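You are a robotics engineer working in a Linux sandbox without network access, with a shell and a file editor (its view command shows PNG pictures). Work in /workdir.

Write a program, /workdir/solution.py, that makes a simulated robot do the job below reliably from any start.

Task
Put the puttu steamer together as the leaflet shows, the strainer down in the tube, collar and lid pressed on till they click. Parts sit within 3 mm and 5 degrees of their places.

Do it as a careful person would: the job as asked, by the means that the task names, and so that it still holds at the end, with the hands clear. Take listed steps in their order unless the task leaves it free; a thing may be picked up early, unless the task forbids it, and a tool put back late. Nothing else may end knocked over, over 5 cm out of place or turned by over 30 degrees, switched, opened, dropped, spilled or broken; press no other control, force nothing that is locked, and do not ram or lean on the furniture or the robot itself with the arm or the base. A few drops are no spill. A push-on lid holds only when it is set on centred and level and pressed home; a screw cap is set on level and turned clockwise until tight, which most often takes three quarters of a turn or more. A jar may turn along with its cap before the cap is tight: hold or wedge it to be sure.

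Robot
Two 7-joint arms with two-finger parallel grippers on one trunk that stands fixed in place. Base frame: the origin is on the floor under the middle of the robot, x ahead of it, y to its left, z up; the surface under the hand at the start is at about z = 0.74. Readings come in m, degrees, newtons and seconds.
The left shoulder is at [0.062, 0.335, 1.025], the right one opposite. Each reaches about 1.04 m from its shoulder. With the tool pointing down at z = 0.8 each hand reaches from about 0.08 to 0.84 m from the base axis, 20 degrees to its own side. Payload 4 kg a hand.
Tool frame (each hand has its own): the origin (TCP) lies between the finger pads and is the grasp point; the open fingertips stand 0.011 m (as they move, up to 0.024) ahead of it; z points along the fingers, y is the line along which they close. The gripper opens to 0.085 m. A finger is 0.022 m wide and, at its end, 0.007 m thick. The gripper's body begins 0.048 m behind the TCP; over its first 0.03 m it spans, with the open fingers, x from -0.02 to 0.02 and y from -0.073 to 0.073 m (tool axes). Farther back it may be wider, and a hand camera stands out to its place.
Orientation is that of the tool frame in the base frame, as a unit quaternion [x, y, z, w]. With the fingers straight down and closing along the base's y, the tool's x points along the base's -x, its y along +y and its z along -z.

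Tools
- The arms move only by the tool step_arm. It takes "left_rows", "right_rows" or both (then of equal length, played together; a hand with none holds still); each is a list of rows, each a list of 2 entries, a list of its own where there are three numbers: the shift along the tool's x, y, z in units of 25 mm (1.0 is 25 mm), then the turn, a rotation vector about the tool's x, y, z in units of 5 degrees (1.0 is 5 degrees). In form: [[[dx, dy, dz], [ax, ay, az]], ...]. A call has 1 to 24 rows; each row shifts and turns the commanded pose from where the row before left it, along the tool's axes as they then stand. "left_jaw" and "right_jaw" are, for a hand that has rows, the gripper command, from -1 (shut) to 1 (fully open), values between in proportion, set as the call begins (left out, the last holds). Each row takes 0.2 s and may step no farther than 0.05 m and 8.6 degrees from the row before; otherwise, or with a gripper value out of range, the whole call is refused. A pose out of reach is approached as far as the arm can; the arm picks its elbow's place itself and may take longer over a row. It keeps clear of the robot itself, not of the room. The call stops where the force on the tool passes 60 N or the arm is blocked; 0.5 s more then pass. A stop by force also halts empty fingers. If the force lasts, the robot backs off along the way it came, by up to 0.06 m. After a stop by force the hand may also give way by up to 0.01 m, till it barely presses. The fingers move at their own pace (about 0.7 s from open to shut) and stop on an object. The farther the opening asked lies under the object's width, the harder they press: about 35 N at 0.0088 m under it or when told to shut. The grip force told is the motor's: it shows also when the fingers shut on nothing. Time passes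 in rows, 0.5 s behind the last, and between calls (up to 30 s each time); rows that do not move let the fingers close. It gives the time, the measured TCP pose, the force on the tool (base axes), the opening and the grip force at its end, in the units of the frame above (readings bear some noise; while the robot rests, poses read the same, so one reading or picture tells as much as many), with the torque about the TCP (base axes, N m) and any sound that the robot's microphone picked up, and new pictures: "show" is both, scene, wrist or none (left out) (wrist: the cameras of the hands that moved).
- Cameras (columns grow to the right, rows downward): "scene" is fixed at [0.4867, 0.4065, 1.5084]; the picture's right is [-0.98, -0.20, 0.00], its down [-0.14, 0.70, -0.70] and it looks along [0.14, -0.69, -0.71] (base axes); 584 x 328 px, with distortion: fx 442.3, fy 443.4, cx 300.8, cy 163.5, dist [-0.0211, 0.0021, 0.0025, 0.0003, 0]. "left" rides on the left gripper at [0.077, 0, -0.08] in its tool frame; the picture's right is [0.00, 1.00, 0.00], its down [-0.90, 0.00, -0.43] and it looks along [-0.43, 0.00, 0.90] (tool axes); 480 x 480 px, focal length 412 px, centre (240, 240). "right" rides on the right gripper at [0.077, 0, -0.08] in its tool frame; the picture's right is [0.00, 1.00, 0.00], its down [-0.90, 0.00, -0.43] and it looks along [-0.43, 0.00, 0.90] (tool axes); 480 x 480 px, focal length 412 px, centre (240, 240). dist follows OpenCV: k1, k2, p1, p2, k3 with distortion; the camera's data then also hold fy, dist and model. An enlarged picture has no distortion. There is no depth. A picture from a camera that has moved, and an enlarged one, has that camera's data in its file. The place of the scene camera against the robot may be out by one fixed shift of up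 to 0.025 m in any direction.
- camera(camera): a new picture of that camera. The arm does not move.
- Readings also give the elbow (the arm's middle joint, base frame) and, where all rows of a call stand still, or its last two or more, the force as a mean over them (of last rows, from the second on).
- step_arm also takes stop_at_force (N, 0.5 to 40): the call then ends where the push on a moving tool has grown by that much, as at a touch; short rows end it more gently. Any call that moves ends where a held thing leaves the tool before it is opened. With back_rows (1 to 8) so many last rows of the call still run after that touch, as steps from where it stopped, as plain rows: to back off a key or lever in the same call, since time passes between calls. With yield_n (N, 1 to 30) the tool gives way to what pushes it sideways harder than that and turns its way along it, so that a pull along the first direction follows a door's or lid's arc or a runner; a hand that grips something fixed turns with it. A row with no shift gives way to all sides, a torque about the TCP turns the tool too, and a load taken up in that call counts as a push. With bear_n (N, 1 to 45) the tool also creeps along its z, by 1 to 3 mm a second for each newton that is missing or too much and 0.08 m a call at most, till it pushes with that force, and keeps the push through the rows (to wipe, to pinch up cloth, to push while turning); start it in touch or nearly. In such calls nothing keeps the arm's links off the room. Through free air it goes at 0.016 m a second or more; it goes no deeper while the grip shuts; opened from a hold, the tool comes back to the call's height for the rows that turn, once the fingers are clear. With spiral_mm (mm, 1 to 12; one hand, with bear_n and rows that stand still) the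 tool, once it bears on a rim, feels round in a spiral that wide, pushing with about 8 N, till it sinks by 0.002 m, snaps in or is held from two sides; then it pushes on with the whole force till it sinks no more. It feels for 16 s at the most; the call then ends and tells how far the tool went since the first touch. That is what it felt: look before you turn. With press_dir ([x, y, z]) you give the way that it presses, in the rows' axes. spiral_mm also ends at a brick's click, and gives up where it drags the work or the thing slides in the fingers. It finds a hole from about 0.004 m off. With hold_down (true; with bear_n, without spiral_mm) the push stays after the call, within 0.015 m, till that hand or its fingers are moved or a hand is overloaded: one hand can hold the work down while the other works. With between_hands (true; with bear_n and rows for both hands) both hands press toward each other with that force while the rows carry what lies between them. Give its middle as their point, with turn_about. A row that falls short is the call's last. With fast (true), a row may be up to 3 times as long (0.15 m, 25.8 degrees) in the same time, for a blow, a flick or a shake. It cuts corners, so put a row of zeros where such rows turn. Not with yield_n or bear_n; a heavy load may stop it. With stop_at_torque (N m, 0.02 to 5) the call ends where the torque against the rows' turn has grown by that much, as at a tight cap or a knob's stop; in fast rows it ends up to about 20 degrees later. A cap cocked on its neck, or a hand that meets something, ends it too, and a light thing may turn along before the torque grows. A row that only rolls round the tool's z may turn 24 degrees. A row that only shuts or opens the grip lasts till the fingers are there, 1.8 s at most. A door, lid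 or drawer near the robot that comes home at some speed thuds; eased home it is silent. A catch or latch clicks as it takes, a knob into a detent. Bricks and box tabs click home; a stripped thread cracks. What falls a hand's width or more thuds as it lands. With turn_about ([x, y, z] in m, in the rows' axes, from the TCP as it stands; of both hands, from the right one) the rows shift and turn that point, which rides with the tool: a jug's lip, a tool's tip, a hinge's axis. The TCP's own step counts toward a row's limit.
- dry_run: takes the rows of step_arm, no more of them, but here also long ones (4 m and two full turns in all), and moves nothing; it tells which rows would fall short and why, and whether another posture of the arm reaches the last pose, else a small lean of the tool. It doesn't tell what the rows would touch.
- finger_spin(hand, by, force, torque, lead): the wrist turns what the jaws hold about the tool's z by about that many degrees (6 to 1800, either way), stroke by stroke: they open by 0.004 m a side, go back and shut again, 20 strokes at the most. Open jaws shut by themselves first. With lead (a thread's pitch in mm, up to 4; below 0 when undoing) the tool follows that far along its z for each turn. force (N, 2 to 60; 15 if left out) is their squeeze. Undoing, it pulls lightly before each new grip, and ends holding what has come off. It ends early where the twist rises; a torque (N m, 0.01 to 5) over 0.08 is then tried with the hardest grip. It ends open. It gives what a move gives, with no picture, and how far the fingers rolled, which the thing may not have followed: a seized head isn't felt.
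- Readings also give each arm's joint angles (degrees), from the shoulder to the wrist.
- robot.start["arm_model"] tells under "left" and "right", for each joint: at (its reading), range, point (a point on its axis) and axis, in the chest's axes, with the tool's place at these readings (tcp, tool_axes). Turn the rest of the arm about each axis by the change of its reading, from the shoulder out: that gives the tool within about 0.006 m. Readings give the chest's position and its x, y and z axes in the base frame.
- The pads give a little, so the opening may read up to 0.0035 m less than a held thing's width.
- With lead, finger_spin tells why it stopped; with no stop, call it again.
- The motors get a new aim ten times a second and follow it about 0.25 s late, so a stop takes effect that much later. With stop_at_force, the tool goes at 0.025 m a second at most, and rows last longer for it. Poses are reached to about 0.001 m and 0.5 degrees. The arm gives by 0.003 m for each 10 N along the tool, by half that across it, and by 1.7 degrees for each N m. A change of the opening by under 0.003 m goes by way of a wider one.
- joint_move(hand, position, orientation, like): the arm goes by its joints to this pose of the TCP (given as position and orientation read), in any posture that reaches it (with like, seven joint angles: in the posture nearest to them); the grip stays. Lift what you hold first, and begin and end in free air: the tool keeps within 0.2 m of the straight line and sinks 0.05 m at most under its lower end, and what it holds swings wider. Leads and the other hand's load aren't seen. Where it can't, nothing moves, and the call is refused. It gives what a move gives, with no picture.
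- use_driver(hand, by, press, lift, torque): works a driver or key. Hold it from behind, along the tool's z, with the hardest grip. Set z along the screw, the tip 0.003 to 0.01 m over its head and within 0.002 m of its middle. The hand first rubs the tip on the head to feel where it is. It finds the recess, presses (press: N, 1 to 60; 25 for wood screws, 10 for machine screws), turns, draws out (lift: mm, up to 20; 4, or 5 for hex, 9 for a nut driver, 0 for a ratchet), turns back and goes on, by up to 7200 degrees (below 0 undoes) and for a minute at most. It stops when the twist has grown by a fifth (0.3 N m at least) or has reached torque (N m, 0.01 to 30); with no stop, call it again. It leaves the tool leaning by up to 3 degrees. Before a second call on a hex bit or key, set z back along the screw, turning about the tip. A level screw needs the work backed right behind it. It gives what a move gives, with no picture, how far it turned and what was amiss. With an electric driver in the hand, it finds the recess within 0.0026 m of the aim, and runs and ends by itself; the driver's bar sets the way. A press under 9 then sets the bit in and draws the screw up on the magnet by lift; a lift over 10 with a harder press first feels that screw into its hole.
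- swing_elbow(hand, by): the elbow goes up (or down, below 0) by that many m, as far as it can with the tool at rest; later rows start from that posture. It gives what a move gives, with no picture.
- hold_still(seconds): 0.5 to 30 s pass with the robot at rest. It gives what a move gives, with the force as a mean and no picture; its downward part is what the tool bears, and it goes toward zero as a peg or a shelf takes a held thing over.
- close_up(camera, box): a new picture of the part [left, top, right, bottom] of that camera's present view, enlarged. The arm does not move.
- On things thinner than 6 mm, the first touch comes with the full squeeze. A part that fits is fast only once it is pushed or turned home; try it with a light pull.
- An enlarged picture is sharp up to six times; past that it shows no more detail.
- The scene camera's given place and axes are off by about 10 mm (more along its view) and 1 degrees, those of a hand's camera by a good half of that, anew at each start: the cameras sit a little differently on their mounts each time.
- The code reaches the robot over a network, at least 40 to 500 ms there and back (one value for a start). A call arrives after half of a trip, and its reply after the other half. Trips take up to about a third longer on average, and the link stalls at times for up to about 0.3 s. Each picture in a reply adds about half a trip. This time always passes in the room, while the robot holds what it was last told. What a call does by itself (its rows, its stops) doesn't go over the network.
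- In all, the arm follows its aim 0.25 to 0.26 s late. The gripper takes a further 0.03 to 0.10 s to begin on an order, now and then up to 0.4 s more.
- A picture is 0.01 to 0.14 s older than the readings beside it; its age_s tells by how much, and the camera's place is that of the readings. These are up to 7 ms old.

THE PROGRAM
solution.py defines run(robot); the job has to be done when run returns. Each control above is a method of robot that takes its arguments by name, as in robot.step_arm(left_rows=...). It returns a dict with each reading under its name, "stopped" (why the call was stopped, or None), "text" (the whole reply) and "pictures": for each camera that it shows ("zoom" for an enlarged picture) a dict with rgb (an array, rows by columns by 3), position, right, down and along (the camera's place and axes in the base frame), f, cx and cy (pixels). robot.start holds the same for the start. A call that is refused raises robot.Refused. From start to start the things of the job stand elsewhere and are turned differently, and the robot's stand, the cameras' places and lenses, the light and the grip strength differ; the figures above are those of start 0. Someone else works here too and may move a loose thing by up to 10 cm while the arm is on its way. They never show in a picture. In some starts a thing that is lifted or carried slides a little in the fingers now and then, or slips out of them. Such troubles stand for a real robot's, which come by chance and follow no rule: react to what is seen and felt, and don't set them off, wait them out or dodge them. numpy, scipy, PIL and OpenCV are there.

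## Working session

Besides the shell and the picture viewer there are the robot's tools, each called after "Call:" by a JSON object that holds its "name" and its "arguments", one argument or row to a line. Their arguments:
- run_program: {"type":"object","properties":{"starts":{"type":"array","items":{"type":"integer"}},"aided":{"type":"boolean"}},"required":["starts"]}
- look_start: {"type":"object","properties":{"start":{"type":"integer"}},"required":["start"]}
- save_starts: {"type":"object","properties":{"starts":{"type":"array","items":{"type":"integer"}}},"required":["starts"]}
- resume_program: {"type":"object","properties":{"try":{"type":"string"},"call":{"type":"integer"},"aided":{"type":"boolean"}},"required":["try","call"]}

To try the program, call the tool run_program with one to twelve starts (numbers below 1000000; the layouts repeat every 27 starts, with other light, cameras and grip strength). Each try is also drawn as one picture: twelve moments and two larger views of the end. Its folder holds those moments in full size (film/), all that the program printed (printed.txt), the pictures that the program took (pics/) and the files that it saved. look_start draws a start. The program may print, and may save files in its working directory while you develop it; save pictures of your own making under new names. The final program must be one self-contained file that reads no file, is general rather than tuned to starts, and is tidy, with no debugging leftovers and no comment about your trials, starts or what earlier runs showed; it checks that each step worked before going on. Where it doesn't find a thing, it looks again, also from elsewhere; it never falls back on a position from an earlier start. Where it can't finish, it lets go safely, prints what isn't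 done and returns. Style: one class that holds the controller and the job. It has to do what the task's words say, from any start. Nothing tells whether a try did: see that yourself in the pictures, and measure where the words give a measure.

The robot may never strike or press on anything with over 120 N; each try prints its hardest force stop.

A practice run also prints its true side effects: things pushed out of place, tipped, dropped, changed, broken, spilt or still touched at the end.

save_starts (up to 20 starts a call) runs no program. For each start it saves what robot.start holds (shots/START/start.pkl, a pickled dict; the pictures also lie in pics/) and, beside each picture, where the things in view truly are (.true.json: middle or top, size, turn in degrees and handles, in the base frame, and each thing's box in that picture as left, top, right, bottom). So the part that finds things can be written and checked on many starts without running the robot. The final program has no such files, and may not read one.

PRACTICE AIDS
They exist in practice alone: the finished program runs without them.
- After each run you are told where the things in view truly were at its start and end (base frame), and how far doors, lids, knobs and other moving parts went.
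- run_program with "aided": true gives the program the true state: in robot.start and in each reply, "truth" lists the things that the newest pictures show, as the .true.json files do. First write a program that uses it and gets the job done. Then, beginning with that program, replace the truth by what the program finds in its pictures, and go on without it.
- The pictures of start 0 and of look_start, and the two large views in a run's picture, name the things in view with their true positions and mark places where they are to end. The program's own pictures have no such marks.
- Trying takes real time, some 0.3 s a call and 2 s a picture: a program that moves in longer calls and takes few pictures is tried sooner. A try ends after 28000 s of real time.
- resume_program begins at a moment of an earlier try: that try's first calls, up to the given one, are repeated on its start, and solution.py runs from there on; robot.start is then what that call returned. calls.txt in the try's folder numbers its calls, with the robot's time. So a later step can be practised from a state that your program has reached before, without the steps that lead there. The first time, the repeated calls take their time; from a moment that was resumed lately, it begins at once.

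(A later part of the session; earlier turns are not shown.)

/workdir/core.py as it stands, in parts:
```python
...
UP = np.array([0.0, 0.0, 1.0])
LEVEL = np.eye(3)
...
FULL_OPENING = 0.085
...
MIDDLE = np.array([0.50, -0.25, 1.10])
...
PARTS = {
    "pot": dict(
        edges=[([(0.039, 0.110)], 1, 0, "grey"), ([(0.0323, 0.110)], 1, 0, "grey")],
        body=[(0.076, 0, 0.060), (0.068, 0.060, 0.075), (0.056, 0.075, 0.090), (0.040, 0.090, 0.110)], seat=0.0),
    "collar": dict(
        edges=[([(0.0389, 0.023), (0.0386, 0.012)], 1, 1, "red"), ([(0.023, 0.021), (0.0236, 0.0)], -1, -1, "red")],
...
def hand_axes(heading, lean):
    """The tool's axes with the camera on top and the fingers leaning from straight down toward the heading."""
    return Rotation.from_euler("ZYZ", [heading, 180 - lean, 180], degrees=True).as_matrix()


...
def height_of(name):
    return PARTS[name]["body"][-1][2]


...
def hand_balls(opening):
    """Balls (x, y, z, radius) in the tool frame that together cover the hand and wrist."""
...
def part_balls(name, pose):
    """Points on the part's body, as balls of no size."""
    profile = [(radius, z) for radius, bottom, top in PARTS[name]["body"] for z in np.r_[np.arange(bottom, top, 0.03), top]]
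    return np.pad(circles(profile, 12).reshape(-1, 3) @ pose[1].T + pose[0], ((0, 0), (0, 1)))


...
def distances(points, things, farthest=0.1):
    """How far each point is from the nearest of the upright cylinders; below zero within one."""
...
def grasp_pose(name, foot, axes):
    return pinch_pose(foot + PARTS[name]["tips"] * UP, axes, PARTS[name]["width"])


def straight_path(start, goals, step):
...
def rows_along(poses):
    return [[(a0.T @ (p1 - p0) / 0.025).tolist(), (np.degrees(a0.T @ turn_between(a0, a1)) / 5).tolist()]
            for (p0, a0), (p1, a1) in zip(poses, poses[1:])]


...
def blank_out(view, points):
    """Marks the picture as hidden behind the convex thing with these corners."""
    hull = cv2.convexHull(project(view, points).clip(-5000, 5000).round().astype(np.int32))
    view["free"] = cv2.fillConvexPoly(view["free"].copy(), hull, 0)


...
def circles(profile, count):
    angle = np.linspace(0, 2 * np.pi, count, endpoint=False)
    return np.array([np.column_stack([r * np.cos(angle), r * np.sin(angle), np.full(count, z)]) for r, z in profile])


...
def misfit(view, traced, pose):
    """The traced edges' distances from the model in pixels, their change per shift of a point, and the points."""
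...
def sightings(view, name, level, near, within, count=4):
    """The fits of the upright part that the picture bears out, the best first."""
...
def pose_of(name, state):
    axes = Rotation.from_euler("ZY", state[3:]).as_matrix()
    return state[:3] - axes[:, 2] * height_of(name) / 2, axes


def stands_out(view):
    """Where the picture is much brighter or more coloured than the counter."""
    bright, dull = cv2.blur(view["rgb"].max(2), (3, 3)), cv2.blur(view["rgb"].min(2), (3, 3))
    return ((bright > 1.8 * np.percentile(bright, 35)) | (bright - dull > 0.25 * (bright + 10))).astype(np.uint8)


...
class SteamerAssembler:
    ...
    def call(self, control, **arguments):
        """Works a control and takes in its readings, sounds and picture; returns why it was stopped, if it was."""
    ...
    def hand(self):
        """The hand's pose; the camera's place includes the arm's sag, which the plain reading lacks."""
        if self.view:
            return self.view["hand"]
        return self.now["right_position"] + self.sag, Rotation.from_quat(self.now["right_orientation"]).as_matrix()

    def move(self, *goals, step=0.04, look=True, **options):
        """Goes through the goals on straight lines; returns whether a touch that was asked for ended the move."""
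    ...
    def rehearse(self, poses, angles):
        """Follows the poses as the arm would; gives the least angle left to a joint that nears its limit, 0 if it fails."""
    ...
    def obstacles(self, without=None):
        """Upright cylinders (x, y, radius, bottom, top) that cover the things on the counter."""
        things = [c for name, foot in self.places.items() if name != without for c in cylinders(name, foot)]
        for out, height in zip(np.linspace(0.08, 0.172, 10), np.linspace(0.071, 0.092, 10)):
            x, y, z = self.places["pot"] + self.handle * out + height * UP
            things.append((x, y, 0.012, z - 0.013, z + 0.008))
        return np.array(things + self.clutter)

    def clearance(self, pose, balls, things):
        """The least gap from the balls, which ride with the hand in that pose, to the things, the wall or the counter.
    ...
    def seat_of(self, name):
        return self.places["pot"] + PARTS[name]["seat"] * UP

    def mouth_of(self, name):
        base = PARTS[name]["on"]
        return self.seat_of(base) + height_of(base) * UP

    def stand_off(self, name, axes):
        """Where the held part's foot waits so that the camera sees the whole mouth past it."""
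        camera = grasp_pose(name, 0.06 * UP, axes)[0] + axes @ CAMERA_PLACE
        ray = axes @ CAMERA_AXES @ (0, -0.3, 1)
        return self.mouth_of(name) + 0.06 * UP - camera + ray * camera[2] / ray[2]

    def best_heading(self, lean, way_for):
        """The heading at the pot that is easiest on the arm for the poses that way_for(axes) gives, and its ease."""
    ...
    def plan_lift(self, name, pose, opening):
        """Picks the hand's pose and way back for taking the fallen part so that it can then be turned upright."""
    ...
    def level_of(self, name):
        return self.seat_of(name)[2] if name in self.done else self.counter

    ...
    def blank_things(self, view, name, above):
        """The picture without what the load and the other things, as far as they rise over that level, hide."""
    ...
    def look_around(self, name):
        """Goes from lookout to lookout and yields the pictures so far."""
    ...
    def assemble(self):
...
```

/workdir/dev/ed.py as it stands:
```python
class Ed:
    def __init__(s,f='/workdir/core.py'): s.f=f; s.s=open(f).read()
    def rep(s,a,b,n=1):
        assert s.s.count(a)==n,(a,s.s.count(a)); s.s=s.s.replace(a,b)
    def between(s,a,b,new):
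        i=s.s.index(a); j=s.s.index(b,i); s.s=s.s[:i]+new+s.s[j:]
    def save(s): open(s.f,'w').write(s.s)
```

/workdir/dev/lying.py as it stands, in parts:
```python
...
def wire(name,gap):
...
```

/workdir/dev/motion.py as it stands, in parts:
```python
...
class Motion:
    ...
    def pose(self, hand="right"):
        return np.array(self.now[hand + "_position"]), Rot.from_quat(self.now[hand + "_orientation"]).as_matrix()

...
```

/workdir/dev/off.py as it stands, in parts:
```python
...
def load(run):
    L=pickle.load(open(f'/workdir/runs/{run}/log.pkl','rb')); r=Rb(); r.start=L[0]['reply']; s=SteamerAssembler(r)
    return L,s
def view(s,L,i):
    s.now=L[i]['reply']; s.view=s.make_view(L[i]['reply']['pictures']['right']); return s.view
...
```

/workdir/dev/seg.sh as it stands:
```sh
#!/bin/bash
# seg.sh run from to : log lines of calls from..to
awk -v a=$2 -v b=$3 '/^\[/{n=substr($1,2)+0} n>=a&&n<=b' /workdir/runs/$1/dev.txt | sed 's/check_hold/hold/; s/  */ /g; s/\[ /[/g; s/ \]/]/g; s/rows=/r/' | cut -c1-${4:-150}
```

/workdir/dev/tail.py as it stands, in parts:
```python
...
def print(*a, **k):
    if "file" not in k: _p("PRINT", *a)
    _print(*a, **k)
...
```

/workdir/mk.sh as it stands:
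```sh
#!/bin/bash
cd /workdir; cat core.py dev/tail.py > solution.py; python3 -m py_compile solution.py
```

```bash
cd /workdir; cp core.py dev/core_pre_tidy.py; cd dev; python3 - <<'E'
from ed import Ed
e=Ed()
e.rep('''    profile = [(radius, z) for radius, bottom, top in PARTS[name]["body"] for z in np.r_[np.arange(bottom, top, 0.03), top]]
    return np.pad(circles(profile, 12).reshape(-1, 3) @ pose[1].T + pose[0], ((0, 0), (0, 1)))
''','''    profile = [(radius, z) for radius, bottom, top in PARTS[name]["body"]
               for z in np.r_[np.arange(bottom, top, 0.03), top]]
    return np.pad(circles(profile, 12).reshape(-1, 3) @ pose[1].T + pose[0], ((0, 0), (0, 1)))
''')
e.rep('''    x, y, radius, _, top = things.T
    things = things[(top > low[2]) & (x + radius > low[0]) & (x - radius < high[0]) & (y + radius > low[1]) & (y - radius < high[1])]
''','''    middle, radius, top = things[:, :2], things[:, 2:3], things[:, 4]
    things = things[(top > low[2]) & ((middle + radius > low[:2]) & (middle - radius < high[:2])).all(1)]
''')
e.rep('''        blank_out(view, circles([(radius + 0.003, bottom), (radius + 0.003, top)], 24).reshape(-1, 3) @ pose[1].T + pose[0])
''','''        rims = circles([(radius + 0.003, bottom), (radius + 0.003, top)], 24).reshape(-1, 3)
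        blank_out(view, rims @ pose[1].T + pose[0])
''')
e.between('''    cosine, sine, cover = (cv2.filter2D''','''    score = (cosine + sine)''','''    pairs = [((gx ** 2 - gy ** 2) * weight, doubled.real), (2 * gx * gy * weight, doubled.imag), (free, ring)]
    cosine, sine, cover = (cv2.filter2D(field, -1, kernel.astype(np.float32), borderType=cv2.BORDER_CONSTANT)
                           for field, kernel in pairs)
''')
e.rep('''"""For each state (middle, yaw, tilt) of the part, the share of its wire frame that lies on edges, and that is in view."""''',
      '''"""For each state (middle, yaw, tilt) of the part, the shares of its wire frame on edges and in view."""''')
e.rep('''    axis = (np.column_stack([np.sin(tilt) * np.cos(yaw), np.sin(tilt) * np.sin(yaw), np.cos(tilt)]) @ view["axes"]).astype(np.float32)
''','''    axis = np.column_stack([np.sin(tilt) * np.cos(yaw), np.sin(tilt) * np.sin(yaw), np.cos(tilt)])
    axis = (axis @ view["axes"]).astype(np.float32)
''')
e.rep('''    to_widest = (wire[:, 2].clip(bottom - height_of(name) / 2, top - height_of(name) / 2) - wire[:, 2]) / (sight_z + 1e-9)
''','''    half = height_of(name) / 2
    to_widest = (wire[:, 2].clip(bottom - half, top - half) - wire[:, 2]) / (sight_z + 1e-9)
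''')
e.rep('''    bright = cv2.morphologyEx(stands_out(view), cv2.MORPH_CLOSE, np.ones((15, 15))) * cv2.dilate(view["free"], np.ones((9, 9)))
''','''    bright = cv2.morphologyEx(stands_out(view), cv2.MORPH_CLOSE, np.ones((15, 15)))
    bright *= cv2.dilate(view["free"], np.ones((9, 9)))
''')
e.rep('''"""Follows the poses as the arm would; gives the least angle left to a joint that nears its limit, 0 if it fails."""''',
      '''"""Follows the poses as the arm would; gives the least angle left to a joint's limit, or 0 if it fails."""''')
e.rep('''                angles = angles + np.degrees(jacobian.T @ np.linalg.solve(jacobian @ jacobian.T + 1e-4 * np.eye(6), error))
''','''                damped = jacobian @ jacobian.T + 1e-4 * np.eye(6)
                angles = angles + np.degrees(jacobian.T @ np.linalg.solve(damped, error))
''')
e.rep('''            room = min(pivots[3, 1] - self.wall - 0.095, pivots[5, 1] - self.wall - 0.075, np.hypot(*pivots[5, :2]) - 0.16)
''','''            elbow, wrist = pivots[3], pivots[5]
            room = min(elbow[1] - self.wall - 0.095, wrist[1] - self.wall - 0.075, np.hypot(*wrist[:2]) - 0.16)
''')
e.rep('''            if forearms and room < min(last_room, 0):
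''','''            if room < min(last_room, 0):
''')
e.rep('''        spare, angles, forearms = np.inf, np.array(angles, float), []
''','''        spare, last_room, angles, forearms = np.inf, -np.inf, np.array(angles, float), []
''')
e.rep('''np.linspace(pivots[3], pivots[5], 7)[3:]''','''np.linspace(elbow, wrist, 7)[3:]''')
e.rep('''        return spare if room > 0 and distances(np.vstack(forearms), self.obstacles(without=self.held)).min() > 0.07 else 0
''','''        free = room > 0 and distances(np.vstack(forearms), self.obstacles(without=self.held)).min() > 0.07
        return spare if free else 0
''')
e.rep('''        halfway = ((start[0] + goal[0]) / 2,''','''
        def is_free(pose, gap):
            gaps_at_ends = [least for end, least in ends if np.linalg.norm(pose[0] - end) < 0.13]
            return self.clearance(pose, balls, things) > min([gap] + gaps_at_ends)

        halfway = ((start[0] + goal[0]) / 2,''')
e.between('''            if (all(self.clearance(pose, balls, things) > min([gap] + [least''','''                    and self.rehearse(straight_path(start, waypoints, 0.05)''',
'''            if (all(is_free(pose, gap) for pose in straight_path(start, waypoints, 0.015))
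''')
e.rep('''        for _ in range(2):
            for goal in [(MIDDLE, hand_axes(heading, 15)) for heading in (0, 40, -40)] + [(np.r_[position[:2], MIDDLE[2]], axes)]:
''','''        goals = [(MIDDLE, hand_axes(heading, 15)) for heading in (0, 40, -40)]
        goals.append((np.r_[position[:2], MIDDLE[2]], axes))
        for _ in range(2):
            for goal in goals:
''')
e.rep('''        best = (-np.inf, 0)
        for heading in np.degrees''','''        best, palm, things = (-np.inf, 0), hand_balls(FULL_OPENING)[:6], self.obstacles()
        for heading in np.degrees''')
e.rep('''all(self.clearance(pose, hand_balls(FULL_OPENING)[:6], self.obstacles()) > 0.005 for pose in way)''','''all(self.clearance(pose, palm, things) > 0.005 for pose in way)''')
e.rep('''"""Of the grasps (merit, hand's pose, way back), the pose and way back that leave most room for hand and part."""''',
      '''"""Of the grasps (merit, hand's pose, way back), the pose and way that leave most room for hand and part."""''')
e.rep('''                    options.append((merit + 1500 * min(gap, 0.02) + 500 * min(load_gaps + [0.01]), [way[0], grasp], (grasp, back)))
''','''                    merit = merit + 1500 * min(gap, 0.02) + 500 * min(load_gaps + [0.01])
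                    options.append((merit, [way[0], grasp], (grasp, back)))
''')
e.rep('''"""Picks the hand's axes and way back for taking the part, and its heading for setting it in with the same lean."""''',
      '''"""Picks the hand's axes and way back for taking the part, and its heading for setting the part in."""''')
e.between('''        for lean in range(0, part["leans"] + 1, 5):''','''            grasps += [(2 * set_ease''','''
        def way_in(axes):
            feet = self.stand_off(name, axes), self.mouth_of(name), self.seat_of(name)
            return [grasp_pose(name, place, axes) for place in feet]

        for lean in range(0, part["leans"] + 1, 5):
            set_ease, set_headings[lean] = self.best_heading(lean, way_in)
''')
e.rep('''                merit = 25 * (tilt_left < PARTS[name]["settles"]) - 0.3 * tilt_left - 100 * skew ** 2 - 0.04 * abs(heading)
''','''                stands = tilt_left < PARTS[name]["settles"]
                merit = 25 * stands - 0.3 * tilt_left - 100 * skew ** 2 - 0.04 * abs(heading)
''')
e.rep('''"""The hand's pose that has the held part on a free spot: upright enough, or else lying and handy to take again."""''',
      '''"""The hand's pose that has the held part on a free spot: upright, or else lying and handy to take again."""''')
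e.rep('''        spots = np.array(list(product(np.arange(0.40, 0.61, 0.05), np.arange(self.wall + 0.14, 0.08, 0.05), [self.counter + 0.02])))
''','''        xs, ys = np.arange(0.40, 0.61, 0.05), np.arange(self.wall + 0.14, 0.08, 0.05)
        spots = np.array(list(product(xs, ys, [self.counter + 0.02])))
''')
e.between('''        seen = [sightings(view, name, self.level_of(name), view["place"] + 0.4''','''        return max(groups, key''','''        level, groups = self.level_of(name), []
        seen = [sightings(view, name, level, view["place"] + 0.4 * view["axes"][:, 2], 0.32) for view in views]
        for seed in sum(seen, []):
            near = [[f for f in fits if np.linalg.norm(f["pose"][0] - seed["pose"][0]) < 0.025] for fits in seen]
            groups.append([fits[0] for fits in near if fits])
''')
e.rep('''"""Finds the camera's mounting error and the counter's height with which all sightings agree; returns the places."""''',
      '''"""Fits the camera's mounting error and the counter's height to all sightings; returns the parts' places."""''')
e.rep('''                    distance, change, points = misfit(view, found["traced"], (np.r_[x[7 + 2 * i:9 + 2 * i], x[6]], LEVEL))
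''','''                    distance, change, points = misfit(view, found["traced"], (foot, LEVEL))
''')
e.rep('''            for i, group in enumerate(groups):
''','''            for i, group in enumerate(groups):
                foot = np.r_[x[7 + 2 * i:9 + 2 * i], x[6]]
''')
e.rep('''        spine = self.places["pot"] + way * np.linspace(0.085, 0.172, 24)[:, None] + np.outer(np.linspace(0.072, 0.092, 24), UP)
''','''        out, height = np.linspace((0.085, 0.072), (0.172, 0.092), 24).T
        spine = self.places["pot"] + way * out[:, None] + np.outer(height, UP)
''')
e.rep('''            self.call("step_arm", left_rows=rows_along(straight_path(left, [(np.array([0.48, 0.36, 1.08]), left[1])], 0.04)))
''','''            self.call("step_arm", left_rows=rows_along(straight_path(left, [(LEFT_REST, left[1])], 0.04)))
''')
e.rep('''EASY_POSTURE = [''','''LEFT_REST = np.array([0.48, 0.36, 1.08])
EASY_POSTURE = [''')
e.rep('''"""Updates the part's place from the present picture; returns how far it was off, or infinity if it is not seen."""''',
      '''"""Updates the part's place from the present picture; returns how far off it was, or infinity if unseen."""''')
e.rep('''        lowest = max(foot[2] + height_of(other) for other, foot in self.places.items() if other != self.held) + hanging + 0.06
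''','''        tops = [foot[2] + height_of(other) for other, foot in self.places.items() if other != self.held]
        lowest = max(tops) + hanging + 0.06
''')
e.rep('''        states = [(x, y, self.counter + height, yaw, np.radians(tilt)) for tilt, height in [(0, height_of(name) / 2)] + PARTS[name]["rests"]
''','''        rests = [(0, height_of(name) / 2)] + PARTS[name]["rests"]
        states = [(x, y, self.counter + height, yaw, np.radians(tilt)) for tilt, height in rests
''')
e.between('''        heights = np.where(cv2.dilate(inward''','''
    def search_counter''','''        wide = cv2.dilate(inward, np.ones((9, 9))) > 3
        heights = np.where(wide, np.minimum(heights, 0.015 * inward.clip(max=3)), heights)
        tops = self.counter + heights - 0.004
        return [(xs[i], ys[j], 0.001, self.counter, tops[i, j]) for i, j in np.argwhere(heights)]
''')
e.rep('''        views = [self.blank_things(view, name, self.counter) for view in max(self.look_around(name), key=len, default=[])]
''','''        views = max(self.look_around(name), key=len, default=[])
        views = [self.blank_things(view, name, self.counter) for view in views]
''')
e.rep('''            if off < 0.008 and abs((goal[0] - self.hand()[0]) @ axes[:, 1]) + 0.2 * np.linalg.norm(goal[0] - self.hand()[0]) > 0.002:
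''','''            way = goal[0] - self.hand()[0]
            if off < 0.008 and abs(way @ axes[:, 1]) + 0.2 * np.linalg.norm(way) > 0.002:
''')
e.rep('''            grasp, back = self.plan_lift(name, pose_of(name, state), opening)
            self.clutter = clutter + [(x, y, 0, self.counter, z) for x, y, z, _ in part_balls(name, pose_of(name, state))]
''','''            pose = pose_of(name, state)
            grasp, back = self.plan_lift(name, pose, opening)
            self.clutter = clutter + [(x, y, 0, self.counter, z) for x, y, z, _ in part_balls(name, pose)]
''')
e.rep('''        touched = self.move(*[(grasp[0] + off + out * back, grasp[1]) for out in (0.06, 0)], step=0.005, stop_at_force=3)
''','''        way = [(grasp[0] + off + out * back, grasp[1]) for out in (0.06, 0)]
        touched = self.move(*way, step=0.005, stop_at_force=3)
''')
e.rep('''"""Brings the held part onto its seat; where it catches on the rim, it tries again, later a little to the side."""''',
      '''"""Brings the held part onto its seat; if it catches on the rim, tries again, later a little to the side."""''')
e.rep('''"""Stands what the hand holds on the counter; what it can't turn upright it lays down handier for the next go."""''',
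      '''"""Stands the held part on the counter; one that can't be turned upright is laid down for a better grasp."""''')
e.rep('''"""Tries the part with a light pull: if it is fast, what carries it comes along, or it clicks when it is set back."""''',
      '''"""Tries the part with a light pull: a fast one lifts what carries it, or clicks when it is set back."""''')
e.save()
E
cd ..; awk 'length>120{print NR": "length": "$0}' core.py; python3 -m py_compile core.py
cat > dev/replay.py <<'E'
import sys,pickle,importlib.util,numpy as np,io,contextlib
def mod(p):
    sp=importlib.util.spec_from_file_location('m',p); m=importlib.util.module_from_spec(sp); sp.loader.exec_module(m); return m
class End(BaseException): pass
class Rep:
    class Refused(Exception): pass
    def __init__(s,L): s.L=L; s.start=L[0]['reply']; s.n=0; s.calls=[]
    def __getattr__(s,name):
        def f(**k):
            s.n+=1; s.calls.append((name,k))
            if s.n>=len(s.L) or s.L[s.n]['tag']!=name[:4] or s.L[s.n]['args'].get('show')!=k.get('show'): raise End()
            return s.L[s.n]['reply']
        return f
def diff(a,b):
    if a[0]!=b[0] or a[1].keys()!=b[1].keys(): return np.inf
    d=0
    for k in a[1]:
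        x,y=a[1][k],b[1][k]
        if isinstance(x,str): d=max(d,0 if x==y else np.inf)
        else: d=max(d,abs(np.array(x,float)-np.array(y,float)).max() if np.shape(x)==np.shape(y) else np.inf)
    return d
for run in sys.argv[3:]:
    L=pickle.load(open(f'/workdir/runs/{run}/log.pkl','rb')); out=[]
    for p in sys.argv[1:3]:
        r=Rep(L)
        with contextlib.redirect_stdout(io.StringIO()):
            try: mod(p).run(r)
            except End: pass
        out.append(r.calls)
    print(run,len(L)-1,len(out[0]),len(out[1]),max(diff(a,b) for a,b in zip(*out)),flush=True)
E
(OMP_NUM_THREADS=1 timeout 560 python3 dev/replay.py dev/core_pre_tidy.py core.py 026_start64 026_start57 026_start61 > dev/a.txt 2>&1 & OMP_NUM_THREADS=1 timeout 560 python3 dev/replay.py dev/core_pre_tidy.py core.py 026_start62 026_start58 026_start60 > dev/b.txt 2>&1; wait); cat dev/a.txt dev/b.txt
```

```text
026_start64 99 99 99 0
026_start57 68 68 68 0
026_start61 119 119 119 0
026_start62 111 111 111 0
026_start58 71 71 71 0
026_start60 78 78 78 0
```

```bash
cd /workdir; ./mk.sh
```

```text
(no output)
```

Call:
{"name": "run_program", "arguments": {
  "starts": [65,68,69,70,71,72,73,74,75,76,77,78],
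  "aided": true
}}

```text
start 65: the program ran to its end; ended at 276 s after 86 calls; force stops 0; side effects: none; picture: runs/028_start65/film.png
truly, at the start (base frame, m): round-bellied steamer pot middle [0.598, -0.194, 0.795], turned -86.0 degrees; steamer tube middle [0.407, -0.004, 0.817], turned 144.0 degrees; long-stemmed strainer middle [0.584, -0.024, 0.801], turned -85.0 degrees; red rubber collar middle [0.4, -0.37, 0.752], turned 12.0 degrees; black-knobbed steamer lid middle [0.623, -0.377, 0.759], turned 100.0 degrees; brass ball stem middle [0.574, 0.068, 0.779], turned 90.0 degrees; flat brass ring middle [0.554, 0.158, 0.747], turned -90.0 degrees; tall vase stem middle [0.594, 0.248, 0.785], turned 90.0 degrees; cotton wick middle [0.699, 0.076, 0.761], turned -129.0 degrees; cotton wick middle [0.699, 0.124, 0.761], turned -176.0 degrees
truly, at the end (base frame, m): round-bellied steamer pot middle [0.598, -0.194, 0.795], turned -86.0 degrees; steamer tube middle [0.558, -0.178, 0.922], turned 162.0 degrees; long-stemmed strainer middle [0.558, -0.177, 0.927], turned -64.0 degrees; red rubber collar middle [0.557, -0.178, 0.85], turned 119.0 degrees; black-knobbed steamer lid middle [0.558, -0.178, 1.005], turned 117.0 degrees; pointed brass finial middle [0.529, 0.343, 0.772], turned 90.0 degrees; tall vase stem middle [0.594, 0.248, 0.785], turned 90.0 degrees; brass lamp foot middle [0.654, 0.373, 0.778], turned 90.0 degrees; flat brass ring middle [0.554, 0.158, 0.747], turned -90.0 degrees; cotton wick middle [0.699, 0.22, 0.761], turned 90.0 degrees; cotton wick middle [0.699, 0.172, 0.761], turned 137.0 degrees; brass ball stem middle [0.574, 0.068, 0.779], turned 90.0 degrees; cotton wick middle [0.749, 0.22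, 0.761], turned -82.0 degrees
the lid slipped out of the fingers

start 68: the program ran to its end; ended at 328 s after 95 calls; force stops 0; side effects: none; picture: runs/028_start68/film.png
truly, at the start (base frame, m): round-bellied steamer pot middle [0.719, -0.188, 0.795], turned -94.0 degrees; steamer tube middle [0.729, -0.016, 0.817], turned -37.0 degrees; long-stemmed strainer middle [0.585, -0.008, 0.801], turned -41.0 degrees; red rubber collar middle [0.461, -0.187, 0.752], turned -52.0 degrees; black-knobbed steamer lid middle [0.607, -0.416, 0.759], turned -90.0 degrees; brass ball stem middle [0.674, 0.068, 0.779], turned 90.0 degrees; flat brass ring middle [0.654, 0.158, 0.747], turned -90.0 degrees
truly, at the end (base frame, m): round-bellied steamer pot middle [0.719, -0.188, 0.795], turned -94.0 degrees; steamer tube middle [0.681, -0.166, 0.922], turned -37.0 degrees; long-stemmed strainer middle [0.68, -0.166, 0.927], turned -28.0 degrees; red rubber collar middle [0.681, -0.166, 0.85], turned 14.0 degrees; black-knobbed steamer lid middle [0.681, -0.166, 1.005], turned 20.0 degrees; pointed brass finial middle [0.629, 0.343, 0.772], turned 90.0 degrees; tall vase stem middle [0.694, 0.248, 0.785], turned 90.0 degrees; brass lamp foot middle [0.754, 0.373, 0.778], turned 90.0 degrees; flat brass ring middle [0.654, 0.158, 0.747], turned -90.0 degrees
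the lid slipped out of the fingers

start 69: the program ran to its end; ended at 251 s after 69 calls; force stops 0; side effects: none; picture: runs/028_start69/film.png
truly, at the start (base frame, m): round-bellied steamer pot middle [0.602, -0.181, 0.795], turned -90.0 degrees; steamer tube middle [0.631, -0.024, 0.817], turned 166.0 degrees; long-stemmed strainer middle [0.398, -0.036, 0.801], turned -149.0 degrees; red rubber collar middle [0.669, -0.358, 0.752], turned -61.0 degrees; black-knobbed steamer lid middle [0.44, -0.396, 0.759], turned 63.0 degrees; brass ball stem middle [0.574, 0.068, 0.779], turned 90.0 degrees; flat brass ring middle [0.554, 0.158, 0.747], turned -90.0 degrees; tall vase stem middle [0.594, 0.248, 0.785], turned 90.0 degrees; cotton wick middle [0.699, 0.076, 0.761], turned -129.0 degrees; cotton wick middle [0.699, 0.124, 0.761], turned -176.0 degrees
truly, at the end (base frame, m): round-bellied steamer pot middle [0.601, -0.181, 0.795], turned -90.0 degrees; steamer tube middle [0.562, -0.162, 0.922], turned -175.0 degrees; long-stemmed strainer middle [0.561, -0.162, 0.927], turned -130.0 degrees; red rubber collar middle [0.562, -0.162, 0.85], turned -42.0 degrees; black-knobbed steamer lid middle [0.562, -0.162, 1.005], turned 83.0 degrees; pointed brass finial middle [0.529, 0.343, 0.772], turned 90.0 degrees; tall vase stem middle [0.594, 0.248, 0.785], turned 90.0 degrees; brass lamp foot middle [0.654, 0.373, 0.778], turned 90.0 degrees; flat brass ring middle [0.554, 0.158, 0.747], turned -90.0 degrees; cotton wick middle [0.699, 0.22, 0.761], turned 90.0 degrees; cotton wick middle [0.699, 0.172, 0.761], turned 137.0 degrees; brass ball stem middle [0.574, 0.068, 0.779], turned 90.0 degrees; cotton wick middle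 [0.749, 0.22, 0.761], turned -82.0 degrees

start 70: the program ran to its end; ended at 216 s after 81 calls; force stops 0; side effects: none; picture: runs/028_start70/film.png
truly, at the start (base frame, m): round-bellied steamer pot middle [0.608, -0.241, 0.795], turned -90.0 degrees; steamer tube middle [0.569, -0.092, 0.817], turned 40.0 degrees; long-stemmed strainer middle [0.483, 0.0, 0.801], turned 120.0 degrees; red rubber collar middle [0.391, -0.245, 0.752], turned 70.0 degrees; black-knobbed steamer lid middle [0.489, -0.446, 0.759], turned -41.0 degrees; brass ball stem middle [0.574, 0.018, 0.779], turned 90.0 degrees; flat brass ring middle [0.554, 0.108, 0.747], turned -90.0 degrees; tall vase stem middle [0.594, 0.198, 0.785], turned 90.0 degrees; cotton wick middle [0.699, 0.074, 0.761], turned -176.0 degrees; cotton wick middle [0.699, 0.026, 0.761], turned -129.0 degrees; cotton wick middle [0.699, 0.122, 0.761], turned 137.0 degrees; cotton wick middle [0.699, 0.17, 0.761], turned 90.0 degrees; steel wick tray middle [0.724, 0.098, 0.744], turned -90.0 degrees; cotton wick middle [0.749, 0.074, 0.761], turned 12.0 degrees; cotton wick middle [0.749, 0.026, 0.761], turned 59.0 degrees; cotton wick middle [0.749, 0.122, 0.761], turned -35.0 degrees
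truly, at the end (base frame, m): round-bellied steamer pot middle [0.608, -0.241, 0.795], turned -90.0 degrees; steamer tube middle [0.568, -0.222, 0.922], turned 53.0 degrees; long-stemmed strainer middle [0.568, -0.222, 0.927], turned 132.0 degrees; red rubber collar middle [0.569, -0.222, 0.85], turned 142.0 degrees; black-knobbed steamer lid middle [0.568, -0.222, 1.005], turned -28.0 degrees; pointed brass finial middle [0.529, 0.293, 0.772], turned 90.0 degrees; tall vase stem middle [0.594, 0.198, 0.785], turned 90.0 degrees; brass lamp foot middle [0.654, 0.323, 0.778], turned 90.0 degrees; flat brass ring middle [0.554, 0.108, 0.747], turned -90.0 degrees; cotton wick middle [0.699, 0.17, 0.761], turned 90.0 degrees

start 71: the program ran to its end; ended at 248 s after 79 calls; force stops 0; side effects: none; picture: runs/028_start71/film.png
truly, at the start (base frame, m): round-bellied steamer pot middle [0.608, -0.191, 0.795], turned -90.0 degrees; steamer tube middle [0.618, -0.034, 0.817], turned 29.0 degrees; long-stemmed strainer middle [0.395, -0.097, 0.801], turned 7.0 degrees; red rubber collar middle [0.491, -0.347, 0.752], turned 95.0 degrees; black-knobbed steamer lid middle [0.613, -0.358, 0.759], turned 178.0 degrees; brass ball stem middle [0.574, 0.068, 0.779], turned 90.0 degrees; flat brass ring middle [0.554, 0.158, 0.747], turned -90.0 degrees; tall vase stem middle [0.594, 0.248, 0.785], turned 90.0 degrees; cotton wick middle [0.699, 0.076, 0.761], turned -129.0 degrees; cotton wick middle [0.699, 0.124, 0.761], turned -176.0 degrees
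truly, at the end (base frame, m): round-bellied steamer pot middle [0.609, -0.191, 0.795], turned -91.0 degrees; steamer tube middle [0.57, -0.171, 0.922], turned 47.0 degrees; long-stemmed strainer middle [0.57, -0.172, 0.927], turned 25.0 degrees; red rubber collar middle [0.57, -0.171, 0.85], turned 113.0 degrees; black-knobbed steamer lid middle [0.57, -0.171, 1.005], turned -164.0 degrees; tall vase stem middle [0.594, 0.248, 0.785], turned 90.0 degrees; brass lamp foot middle [0.654, 0.373, 0.778], turned 90.0 degrees; flat brass ring middle [0.554, 0.158, 0.747], turned -90.0 degrees; cotton wick middle [0.699, 0.22, 0.761], turned 90.0 degrees; cotton wick middle [0.699, 0.172, 0.761], turned 137.0 degrees; brass ball stem middle [0.574, 0.068, 0.779], turned 90.0 degrees; cotton wick middle [0.749, 0.22, 0.761], turned -82.0 degrees

start 72: the program ran to its end; ended at 268 s after 73 calls; force stops 0; side effects: none; picture: runs/028_start72/film.png
truly, at the start (base frame, m): round-bellied steamer pot middle [0.469, -0.129, 0.795], turned 83.0 degrees; steamer tube middle [0.706, -0.162, 0.817], turned -122.0 degrees; long-stemmed strainer middle [0.497, -0.412, 0.801], turned -111.0 degrees; red rubber collar middle [0.482, -0.299, 0.752], turned 89.0 degrees; black-knobbed steamer lid middle [0.687, -0.267, 0.759], turned -15.0 degrees; brass ball stem middle [0.574, 0.068, 0.779], turned 90.0 degrees; cotton wick middle [0.699, 0.076, 0.761], turned -129.0 degrees; flat brass ring middle [0.554, 0.158, 0.747], turned -90.0 degrees; cotton wick middle [0.699, 0.124, 0.761], turned -176.0 degrees; cotton wick middle [0.749, 0.076, 0.761], turned 59.0 degrees; cotton wick middle [0.699, 0.172, 0.761], turned 137.0 degrees; cotton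 wick middle [0.749, 0.124, 0.761], turned 12.0 degrees; tall vase stem middle [0.594, 0.248, 0.785], turned 90.0 degrees; steel wick tray middle [0.724, 0.148, 0.744], turned -90.0 degrees; cotton wick middle [0.749, 0.172, 0.761], turned -35.0 degrees; cotton wick middle [0.699, 0.22, 0.761], turned 90.0 degrees
truly, at the end (base frame, m): round-bellied steamer pot middle [0.469, -0.129, 0.795], turned 84.0 degrees; steamer tube middle [0.506, -0.153, 0.922], turned -101.0 degrees; red rubber collar middle [0.506, -0.152, 0.85], turned 78.0 degrees; black-knobbed steamer lid middle [0.506, -0.153, 1.005], turned 7.0 degrees; tall vase stem middle [0.594, 0.248, 0.785], turned 90.0 degrees; brass bell collar middle [0.544, 0.503, 0.75], turned -90.0 degrees; brass lamp foot middle [0.654, 0.373, 0.778], turned 90.0 degrees; flat brass ring middle [0.554, 0.158, 0.747], turned -90.0 degrees; cotton wick middle [0.699, 0.22, 0.761], turned 90.0 degrees; cotton wick middle [0.699, 0.172, 0.761], turned 137.0 degrees; brass ball stem middle [0.574, 0.068, 0.779], turned 90.0 degrees; cotton wick middle [0.749, 0.22, 0.761], turned -82.0 degrees

start 73: the program ran to its end; ended at 248 s after 81 calls; force stops 0; side effects: none; picture: runs/028_start73/film.png
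truly, at the start (base frame, m): round-bellied steamer pot middle [0.636, -0.264, 0.795], turned -95.0 degrees; steamer tube middle [0.655, -0.095, 0.817], turned 49.0 degrees; long-stemmed strainer middle [0.508, -0.115, 0.801], turned 1.0 degrees; red rubber collar middle [0.426, -0.427, 0.752], turned 68.0 degrees; black-knobbed steamer lid middle [0.558, -0.432, 0.759], turned -168.0 degrees; brass ball stem middle [0.574, 0.018, 0.779], turned 90.0 degrees; flat brass ring middle [0.554, 0.108, 0.747], turned -90.0 degrees; tall vase stem middle [0.594, 0.198, 0.785], turned 90.0 degrees; cotton wick middle [0.699, 0.026, 0.761], turned -129.0 degrees; cotton wick middle [0.699, 0.074, 0.761], turned -176.0 degrees; cotton wick middle [0.699, 0.122, 0.761], turned 137.0 degrees; cotton wick middle [0.749, 0.026, 0.761], turned 59.0 degrees; cotton wick middle [0.749, 0.074, 0.761], turned 12.0 degrees; steel wick tray middle [0.724, 0.098, 0.744], turned -90.0 degrees; cotton wick middle [0.699, 0.17, 0.761], turned 90.0 degrees; cotton wick middle [0.749, 0.122, 0.761], turned -35.0 degrees
truly, at the end (base frame, m): round-bellied steamer pot middle [0.636, -0.264, 0.795], turned -95.0 degrees; steamer tube middle [0.599, -0.242, 0.922], turned 58.0 degrees; long-stemmed strainer middle [0.599, -0.241, 0.927], turned 10.0 degrees; red rubber collar middle [0.599, -0.242, 0.85], turned 77.0 degrees; black-knobbed steamer lid middle [0.599, -0.242, 1.005], turned -159.0 degrees; pointed brass finial middle [0.529, 0.293, 0.772], turned 90.0 degrees; brass bell collar middle [0.544, 0.453, 0.75], turned -90.0 degrees; tall vase stem middle [0.594, 0.198, 0.785], turned 90.0 degrees; brass lamp foot middle [0.654, 0.323, 0.778], turned 90.0 degrees; flat brass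 ring middle [0.554, 0.108, 0.747], turned -90.0 degrees; five-cup oil dish middle [0.703, 0.518, 0.754], turned -90.0 degrees; cotton wick middle [0.699, 0.17, 0.761], turned 90.0 degrees

start 74: the program ran to its end; ended at 217 s after 68 calls; force stops 0; side effects: none; picture: runs/028_start74/film.png
truly, at the start (base frame, m): round-bellied steamer pot middle [0.713, -0.19, 0.795], turned -88.0 degrees; steamer tube middle [0.671, -0.007, 0.817], turned -2.0 degrees; long-stemmed strainer middle [0.513, -0.196, 0.801], turned -52.0 degrees; red rubber collar middle [0.586, -0.375, 0.752], turned -140.0 degrees; black-knobbed steamer lid middle [0.703, -0.407, 0.759], turned -122.0 degrees; brass ball stem middle [0.674, 0.068, 0.779], turned 90.0 degrees; flat brass ring middle [0.654, 0.158, 0.747], turned -90.0 degrees; cotton wick middle [0.799, 0.076, 0.761], turned -129.0 degrees; tall vase stem middle [0.694, 0.248, 0.785], turned 90.0 degrees; cotton wick middle [0.799, 0.124, 0.761], turned -176.0 degrees; cotton wick middle [0.799, 0.172, 0.761], turned 137.0 degrees; cotton wick middle [0.849, 0.076, 0.761], turned 59.0 degrees
truly, at the end (base frame, m): round-bellied steamer pot middle [0.713, -0.19, 0.795], turned -88.0 degrees; steamer tube middle [0.672, -0.173, 0.922], turned 13.0 degrees; long-stemmed strainer middle [0.673, -0.173, 0.927], turned -37.0 degrees; red rubber collar middle [0.673, -0.173, 0.85], turned -125.0 degrees; black-knobbed steamer lid middle [0.672, -0.173, 1.005], turned -92.0 degrees; pointed brass finial middle [0.629, 0.343, 0.772], turned 90.0 degrees; tall vase stem middle [0.694, 0.248, 0.785], turned 90.0 degrees; brass bell collar middle [0.644, 0.503, 0.75], turned -90.0 degrees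; brass lamp foot middle [0.754, 0.373, 0.778], turned 90.0 degrees; flat brass ring middle [0.654, 0.158, 0.747], turned -90.0 degrees

start 75: the program ran to its end; ended at 260 s after 74 calls; force stops 0; side effects: none; picture: runs/028_start75/film.png
truly, at the start (base frame, m): round-bellied steamer pot middle [0.634, -0.219, 0.795], turned -90.0 degrees; steamer tube middle [0.427, -0.111, 0.817], turned -121.0 degrees; long-stemmed strainer middle [0.478, -0.022, 0.801], turned -23.0 degrees; red rubber collar middle [0.449, -0.349, 0.752], turned -37.0 degrees; black-knobbed steamer lid middle [0.637, -0.035, 0.759], turned -37.0 degrees; brass ball stem middle [0.574, 0.068, 0.779], turned 90.0 degrees; flat brass ring middle [0.554, 0.158, 0.747], turned -90.0 degrees; tall vase stem middle [0.594, 0.248, 0.785], turned 90.0 degrees; cotton wick middle [0.699, 0.076, 0.761], turned -129.0 degrees
truly, at the end (base frame, m): round-bellied steamer pot middle [0.634, -0.219, 0.795], turned -91.0 degrees; steamer tube middle [0.595, -0.2, 0.922], turned -109.0 degrees; long-stemmed strainer middle [0.595, -0.201, 0.927], turned -9.0 degrees; red rubber collar middle [0.595, -0.2, 0.85], turned 22.0 degrees; black-knobbed steamer lid middle [0.595, -0.2, 1.005], turned -24.0 degrees; pointed brass finial middle [0.529, 0.343, 0.772], turned 90.0 degrees; tall vase stem middle [0.594, 0.248, 0.785], turned 90.0 degrees; brass lamp foot middle [0.654, 0.373, 0.778], turned 90.0 degrees; flat brass ring middle [0.554, 0.158, 0.747], turned -90.0 degrees; cotton wick middle [0.699, 0.22, 0.761], turned 90.0 degrees; cotton wick middle [0.699, 0.172, 0.761], turned 137.0 degrees; brass ball stem middle [0.574, 0.068, 0.779], turned 90.0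 degrees; cotton wick middle [0.749, 0.22, 0.761], turned -82.0 degrees

start 76: the program ran to its end; ended at 944 s after 199 calls; force stops 0; side effects: none; picture: runs/028_start76/film.png
truly, at the start (base frame, m): round-bellied steamer pot middle [0.733, -0.225, 0.795], turned -93.0 degrees; steamer tube middle [0.582, -0.025, 0.817], turned 19.0 degrees; long-stemmed strainer middle [0.516, -0.187, 0.801], turned -45.0 degrees; red rubber collar middle [0.507, -0.335, 0.752], turned 89.0 degrees; black-knobbed steamer lid middle [0.814, -0.039, 0.759], turned -81.0 degrees; brass ball stem middle [0.674, 0.068, 0.779], turned 90.0 degrees; flat brass ring middle [0.654, 0.158, 0.747], turned -90.0 degrees; tall vase stem middle [0.694, 0.248, 0.785], turned 90.0 degrees; pointed brass finial middle [0.629, 0.343, 0.772], turned 90.0 degrees
truly, at the end (base frame, m): round-bellied steamer pot middle [0.733, -0.225, 0.795], turned -93.0 degrees; steamer tube middle [0.695, -0.204, 0.922], turned 31.0 degrees; long-stemmed strainer middle [0.696, -0.204, 0.927], turned -33.0 degrees; red rubber collar middle [0.695, -0.204, 0.85], turned 101.0 degrees; black-knobbed steamer lid middle [0.783, -0.107, 0.759], turned -82.0 degrees; pointed brass finial middle [0.629, 0.343, 0.772], turned 90.0 degrees; tall vase stem middle [0.694, 0.248, 0.785], turned 90.0 degrees; brass lamp foot middle [0.754, 0.373, 0.778], turned 90.0 degrees; flat brass ring middle [0.654, 0.158, 0.747], turned -90.0 degrees
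the arm has no free way
the arm has no free way
the arm has no free way
the arm has no free way
the arm has no free way
the arm has no free way
the arm has no free way
the arm has no free way
the arm has no free way
the arm has no free way
giving up on the lid
not done: lid

start 77: the program ran to its end; ended at 284 s after 93 calls; force stops 0; side effects: none; picture: runs/028_start77/film.png
truly, at the start (base frame, m): round-bellied steamer pot middle [0.596, -0.182, 0.795], turned -91.0 degrees; steamer tube middle [0.714, -0.018, 0.817], turned -130.0 degrees; long-stemmed strainer middle [0.579, -0.03, 0.801], turned -53.0 degrees; red rubber collar middle [0.513, -0.39, 0.752], turned 172.0 degrees; black-knobbed steamer lid middle [0.626, -0.419, 0.759], turned -109.0 degrees; brass ball stem middle [0.574, 0.068, 0.779], turned 90.0 degrees; flat brass ring middle [0.554, 0.158, 0.747], turned -90.0 degrees; tall vase stem middle [0.594, 0.248, 0.785], turned 90.0 degrees; cotton wick middle [0.699, 0.076, 0.761], turned -129.0 degrees
truly, at the end (base frame, m): round-bellied steamer pot middle [0.596, -0.182, 0.795], turned -91.0 degrees; steamer tube middle [0.557, -0.163, 0.922], turned -127.0 degrees; long-stemmed strainer middle [0.558, -0.163, 0.927], turned -34.0 degrees; red rubber collar middle [0.557, -0.162, 0.85], turned -169.0 degrees; black-knobbed steamer lid middle [0.557, -0.163, 1.005], turned -61.0 degrees; pointed brass finial middle [0.529, 0.343, 0.772], turned 90.0 degrees; tall vase stem middle [0.594, 0.248, 0.785], turned 90.0 degrees; brass bell collar middle [0.544, 0.503, 0.75], turned -90.0 degrees; brass lamp foot middle [0.654, 0.373, 0.778], turned 90.0 degrees; flat brass ring middle [0.554, 0.158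, 0.747], turned -90.0 degrees; cotton wick middle [0.699, 0.22, 0.761], turned 90.0 degrees; cotton wick middle [0.699, 0.172, 0.761], turned 137.0 degrees; brass ball stem middle [0.574, 0.068, 0.779], turned 90.0 degrees; cotton wick middle [0.749, 0.22, 0.761], turned -82.0 degrees

start 78: the program ran to its end; ended at 261 s after 86 calls; force stops 0; side effects: none; picture: runs/028_start78/film.png
truly, at the start (base frame, m): round-bellied steamer pot middle [0.628, -0.161, 0.795], turned -90.0 degrees; steamer tube middle [0.667, -0.015, 0.817], turned -105.0 degrees; long-stemmed strainer middle [0.377, -0.077, 0.801], turned -123.0 degrees; red rubber collar middle [0.425, -0.345, 0.752], turned 17.0 degrees; black-knobbed steamer lid middle [0.584, -0.391, 0.759], turned 145.0 degrees; brass ball stem middle [0.574, 0.068, 0.779], turned 90.0 degrees; flat brass ring middle [0.554, 0.158, 0.747], turned -90.0 degrees; tall vase stem middle [0.594, 0.248, 0.785], turned 90.0 degrees; cotton wick middle [0.699, 0.076, 0.761], turned -129.0 degrees
truly, at the end (base frame, m): round-bellied steamer pot middle [0.628, -0.161, 0.795], turned -90.0 degrees; steamer tube middle [0.588, -0.143, 0.922], turned -81.0 degrees; long-stemmed strainer middle [0.589, -0.143, 0.927], turned -100.0 degrees; red rubber collar middle [0.588, -0.142, 0.85], turned 82.0 degrees; black-knobbed steamer lid middle [0.588, -0.143, 1.005], turned 165.0 degrees; pointed brass finial middle [0.529, 0.343, 0.772], turned 90.0 degrees; tall vase stem middle [0.594, 0.248, 0.785], turned 90.0 degrees; brass bell collar middle [0.544, 0.503, 0.75], turned -90.0 degrees; brass lamp foot middle [0.654, 0.373, 0.778], turned 90.0 degrees; flat brass ring middle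 [0.554, 0.158, 0.747], turned -90.0 degrees; cotton wick middle [0.699, 0.172, 0.761], turned 137.0 degrees; brass ball stem middle [0.574, 0.068, 0.779], turned 90.0 degrees
```

```bash
cd /workdir; python3 dev/sum.py 028 | sed 's/a snap/sn/g; s/:a /:/g' | cut -c1-420
```

```text
65 OK  |COL-90/10 23:snap in-0.6 |TUB0/10 push in-0.3 |STR0/10 in-0.7 |LID0/10 56:!the lid slipped out of the fingers 57:unseen 68:comb(t0.0) |LID0/10 77:pop 78:snap, snap in0.3 press4
68 OK  |COL0/10 15:loc-col-None |COL0/10 16:loc-col-80.6 |COL-45/10 27:snap in-0.1 |TUB15/10 push in0.6 |STR0/10 in-0.3 |LID-30/20 62:!the lid slipped out of the fingers 63:unseen 74:comb(t0.0) |LID-90/45 84:pop 85:snap, snap in-4.3 press4
69 OK  |COL0/10 23:snap in-0.2 |TUB0/10 in-0.1 |STR0/10 in-0.6 |LID0/10 58:pop 59:snap, snap in-0.7 press4
70 OK  |COL-60/10 18:snap in0.1 |TUB0/10 in0.4 |STR0/10 in-1.1 |LID0/10 56:pop 57:snap, pop in-1.0 58:snap 63:pop 64:snap press20 pullTrue press4
71 OK  |COL0/10 in10.1 29:snap in0.5 |TUB0/10 in0.1 |STR0/10 in-0.8 |LID0/10 68:pop 69:snap, snap in-0.1 press4
72 OK  |COL30/10 23:snap in0.0 |TUB0/10 push in0.4 |STR-15/10 in0.1 |LID0/10 62:pop 63:snap, snap in0.3 press4
73 OK  |COL0/10 in6.0 30:snap press20 |TUB0/10 in-0.1 |STR0/10 in-0.5 |LID0/10 73:snap in-0.3 press4
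74 OK  |COL0/10 22:snap in0.1 |TUB0/10 in-0.1 |STR0/10 in-0.4 |LID-15/10 59:pop 60:snap in-0.2 61:snap press4
75 OK  |COL0/10 15:loc-col-74.3 |COL-30/15 16:loc-col-18.2 |COL-45/25 26:snap in-0.4 |TUB0/10 push in-0.1 |STR0/10 in-0.1 |LID0/10 63:pop 64:snap in-0.7 65:snap press4
76 BAD |COL0/10 23:snap in0.4 |TUB0/10 in0.3 |STR0/15 in-0.5 |LID15/20 55:loc-lid-None |LID15/20 59:loc-lid-None 70:comb(t0.0) |LID15/10 72:!the arm has no free way 73:unseen 84:comb(t0.0) |LID15/10 86:!the arm has no free way 87:unseen 98:comb(t0.0) |LID15/10 100:!the arm has no free way 101:unseen 112:comb(t0.0) |LID15/10 114:!the arm has no free way 115:unseen 126:comb(t0.0) |LID15/10 128:!the arm has no free way 
77 OK  |COL0/10 26:snap in0.9 |TUB15/10 in-0.1 |STR0/10 in-0.9 |LID-30/25 66:pop 67:snap in-2.8 73:pop 74:snap press20 pullTrue press4
78 OK  |COL-45/10 22:snap in-0.0 |TUB0/10 push in-0.2 |STR0/10 in-0.9 |LID0/10 61:pop 62:snap in-0.7 press20 pullTrue press4
```

```bash
cd /workdir; ./dev/seg.sh 028_start76 54 59 150 | grep -v "^ route" ; ./dev/seg.sh 028_start76 70 72 150; cat > dev/t43.py <<'E'
from off import *
import core
from replay_lib import *
s=upto('028_start76',71)
print({k:v for k,v in s.places.items()},len(s.clutter), np.degrees(np.arctan2(s.handle[1],s.handle[0])))
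pickle.dump({k:v for k,v in s.__dict__.items() if k not in('robot',)},open('/workdir/dev/s76.pkl','wb'))
E
cat > dev/replay_lib.py <<'E'
import pickle,core
class End(BaseException): pass
class Rep:
    class Refused(Exception): pass
    def __init__(s,L,n): s.L=L; s.start=L[0]['reply']; s.n=0; s.stop=n
    def __getattr__(s,name):
        def f(**k):
            s.n+=1
            if s.n>=s.stop: raise End()
            return s.L[s.n]['reply']
        return f
def upto(run,n):
    s=core.SteamerAssembler(Rep(pickle.load(open(f'/workdir/runs/{run}/log.pkl','rb')),n))
    try: s.assemble()
    except End: pass
    return s
E
cd dev; OMP_NUM_THREADS=1 timeout 500 python3 t43.py
```

```text
[54] t=207.7 r4 p=[809.2 -40.9 818.] F=[0. -0.7 -0.3] w=50.7 
 locate lid off 1.7 foot [813.3 -38.6 739.8] tilt 0.0 | err [-0.7 0.4 0.3] tt 0 
[55] t=211.4 r10 saf=4 p=[808. -40.3 790.8] F=[-0.5 0.3 0.6] w=50.7 
 locate lid None 
[56] t=214.1 r3 jaw=-1.0 p=[808.1 -40.2 791.1] F=[-0.1 0.6 -0.3] w=0.1 
[57] t=216.1 r3 jaw=0.19 p=[808.1 -40.2 791.1] F=[-0.5 -0.5 0.1] w=51.3 
[58] t=218.2 r6 p=[808.2 -39.6 841.2] F=[0. -0.7 0.1] w=51.3 
 plan lid heading 15 lean 20 slant 0 set 12 (3.4s)
[59] t=224.1 r6 jaw=0.18 p=[808. -40.2 875.1] F=[0.6 0.2 0.3] w=50.1 
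 travel q=[32. 68. 45. 31. -42. 69. 5.] elbow y -0.1298 
 locate lid None 
[70] t=263.5 r12 jaw=1.0 p=[549.5 -360.6 1100.9] F=[0.2 0.5 0.] w=85.1 
 travel q=[59. 17. 71. 92. -8. 59. -18.] elbow y -0.2248 
 best_state lid 9 64 [783.4 -106.8 759.3] [0. 0.] 0.74
 search_counter lid yaw 0 clutter 271 foot [783.4 -106.8 739.8] tilt 0.0 | err [0.4 0.2 0.3] tt 0 (6.3s)
 plan lid heading 15 lean 10 slant 0 set 12 (3.5s)
 route None (13.4s)
 route [550 -360 1100] [525 -305 1100] [500 -250 1100] [500 -250 1100] 
[71] t=287.8 r6 p=[499.1 -249. 1102.4] F=[-0.4 0.1 0.2] w=85.1 
[72] t=289.9 joint_move position=[0.5, -0.25, 1.1] p=[500.1 -250.3 1100.5] F=[-0.6 -0.1 0.7] w=85.1 
 route None (10.8s)
PRINT the arm has no free way
 route [501 -250 1099] [597 -227 1099] [693 -204 1099] [693 -204 1093] 
{'pot': array([ 0.7 , -0.2 ,  0.74]), 'collar': array([ 0.7 , -0.2 ,  0.84]), 'tube': array([ 0.7 , -0.2 ,  0.84]), 'strainer': array([ 0.7 , -0.2 ,  0.87]), 'lid': array([ 0.78, -0.11,  0.74])} 271 -38.50000000000001
```

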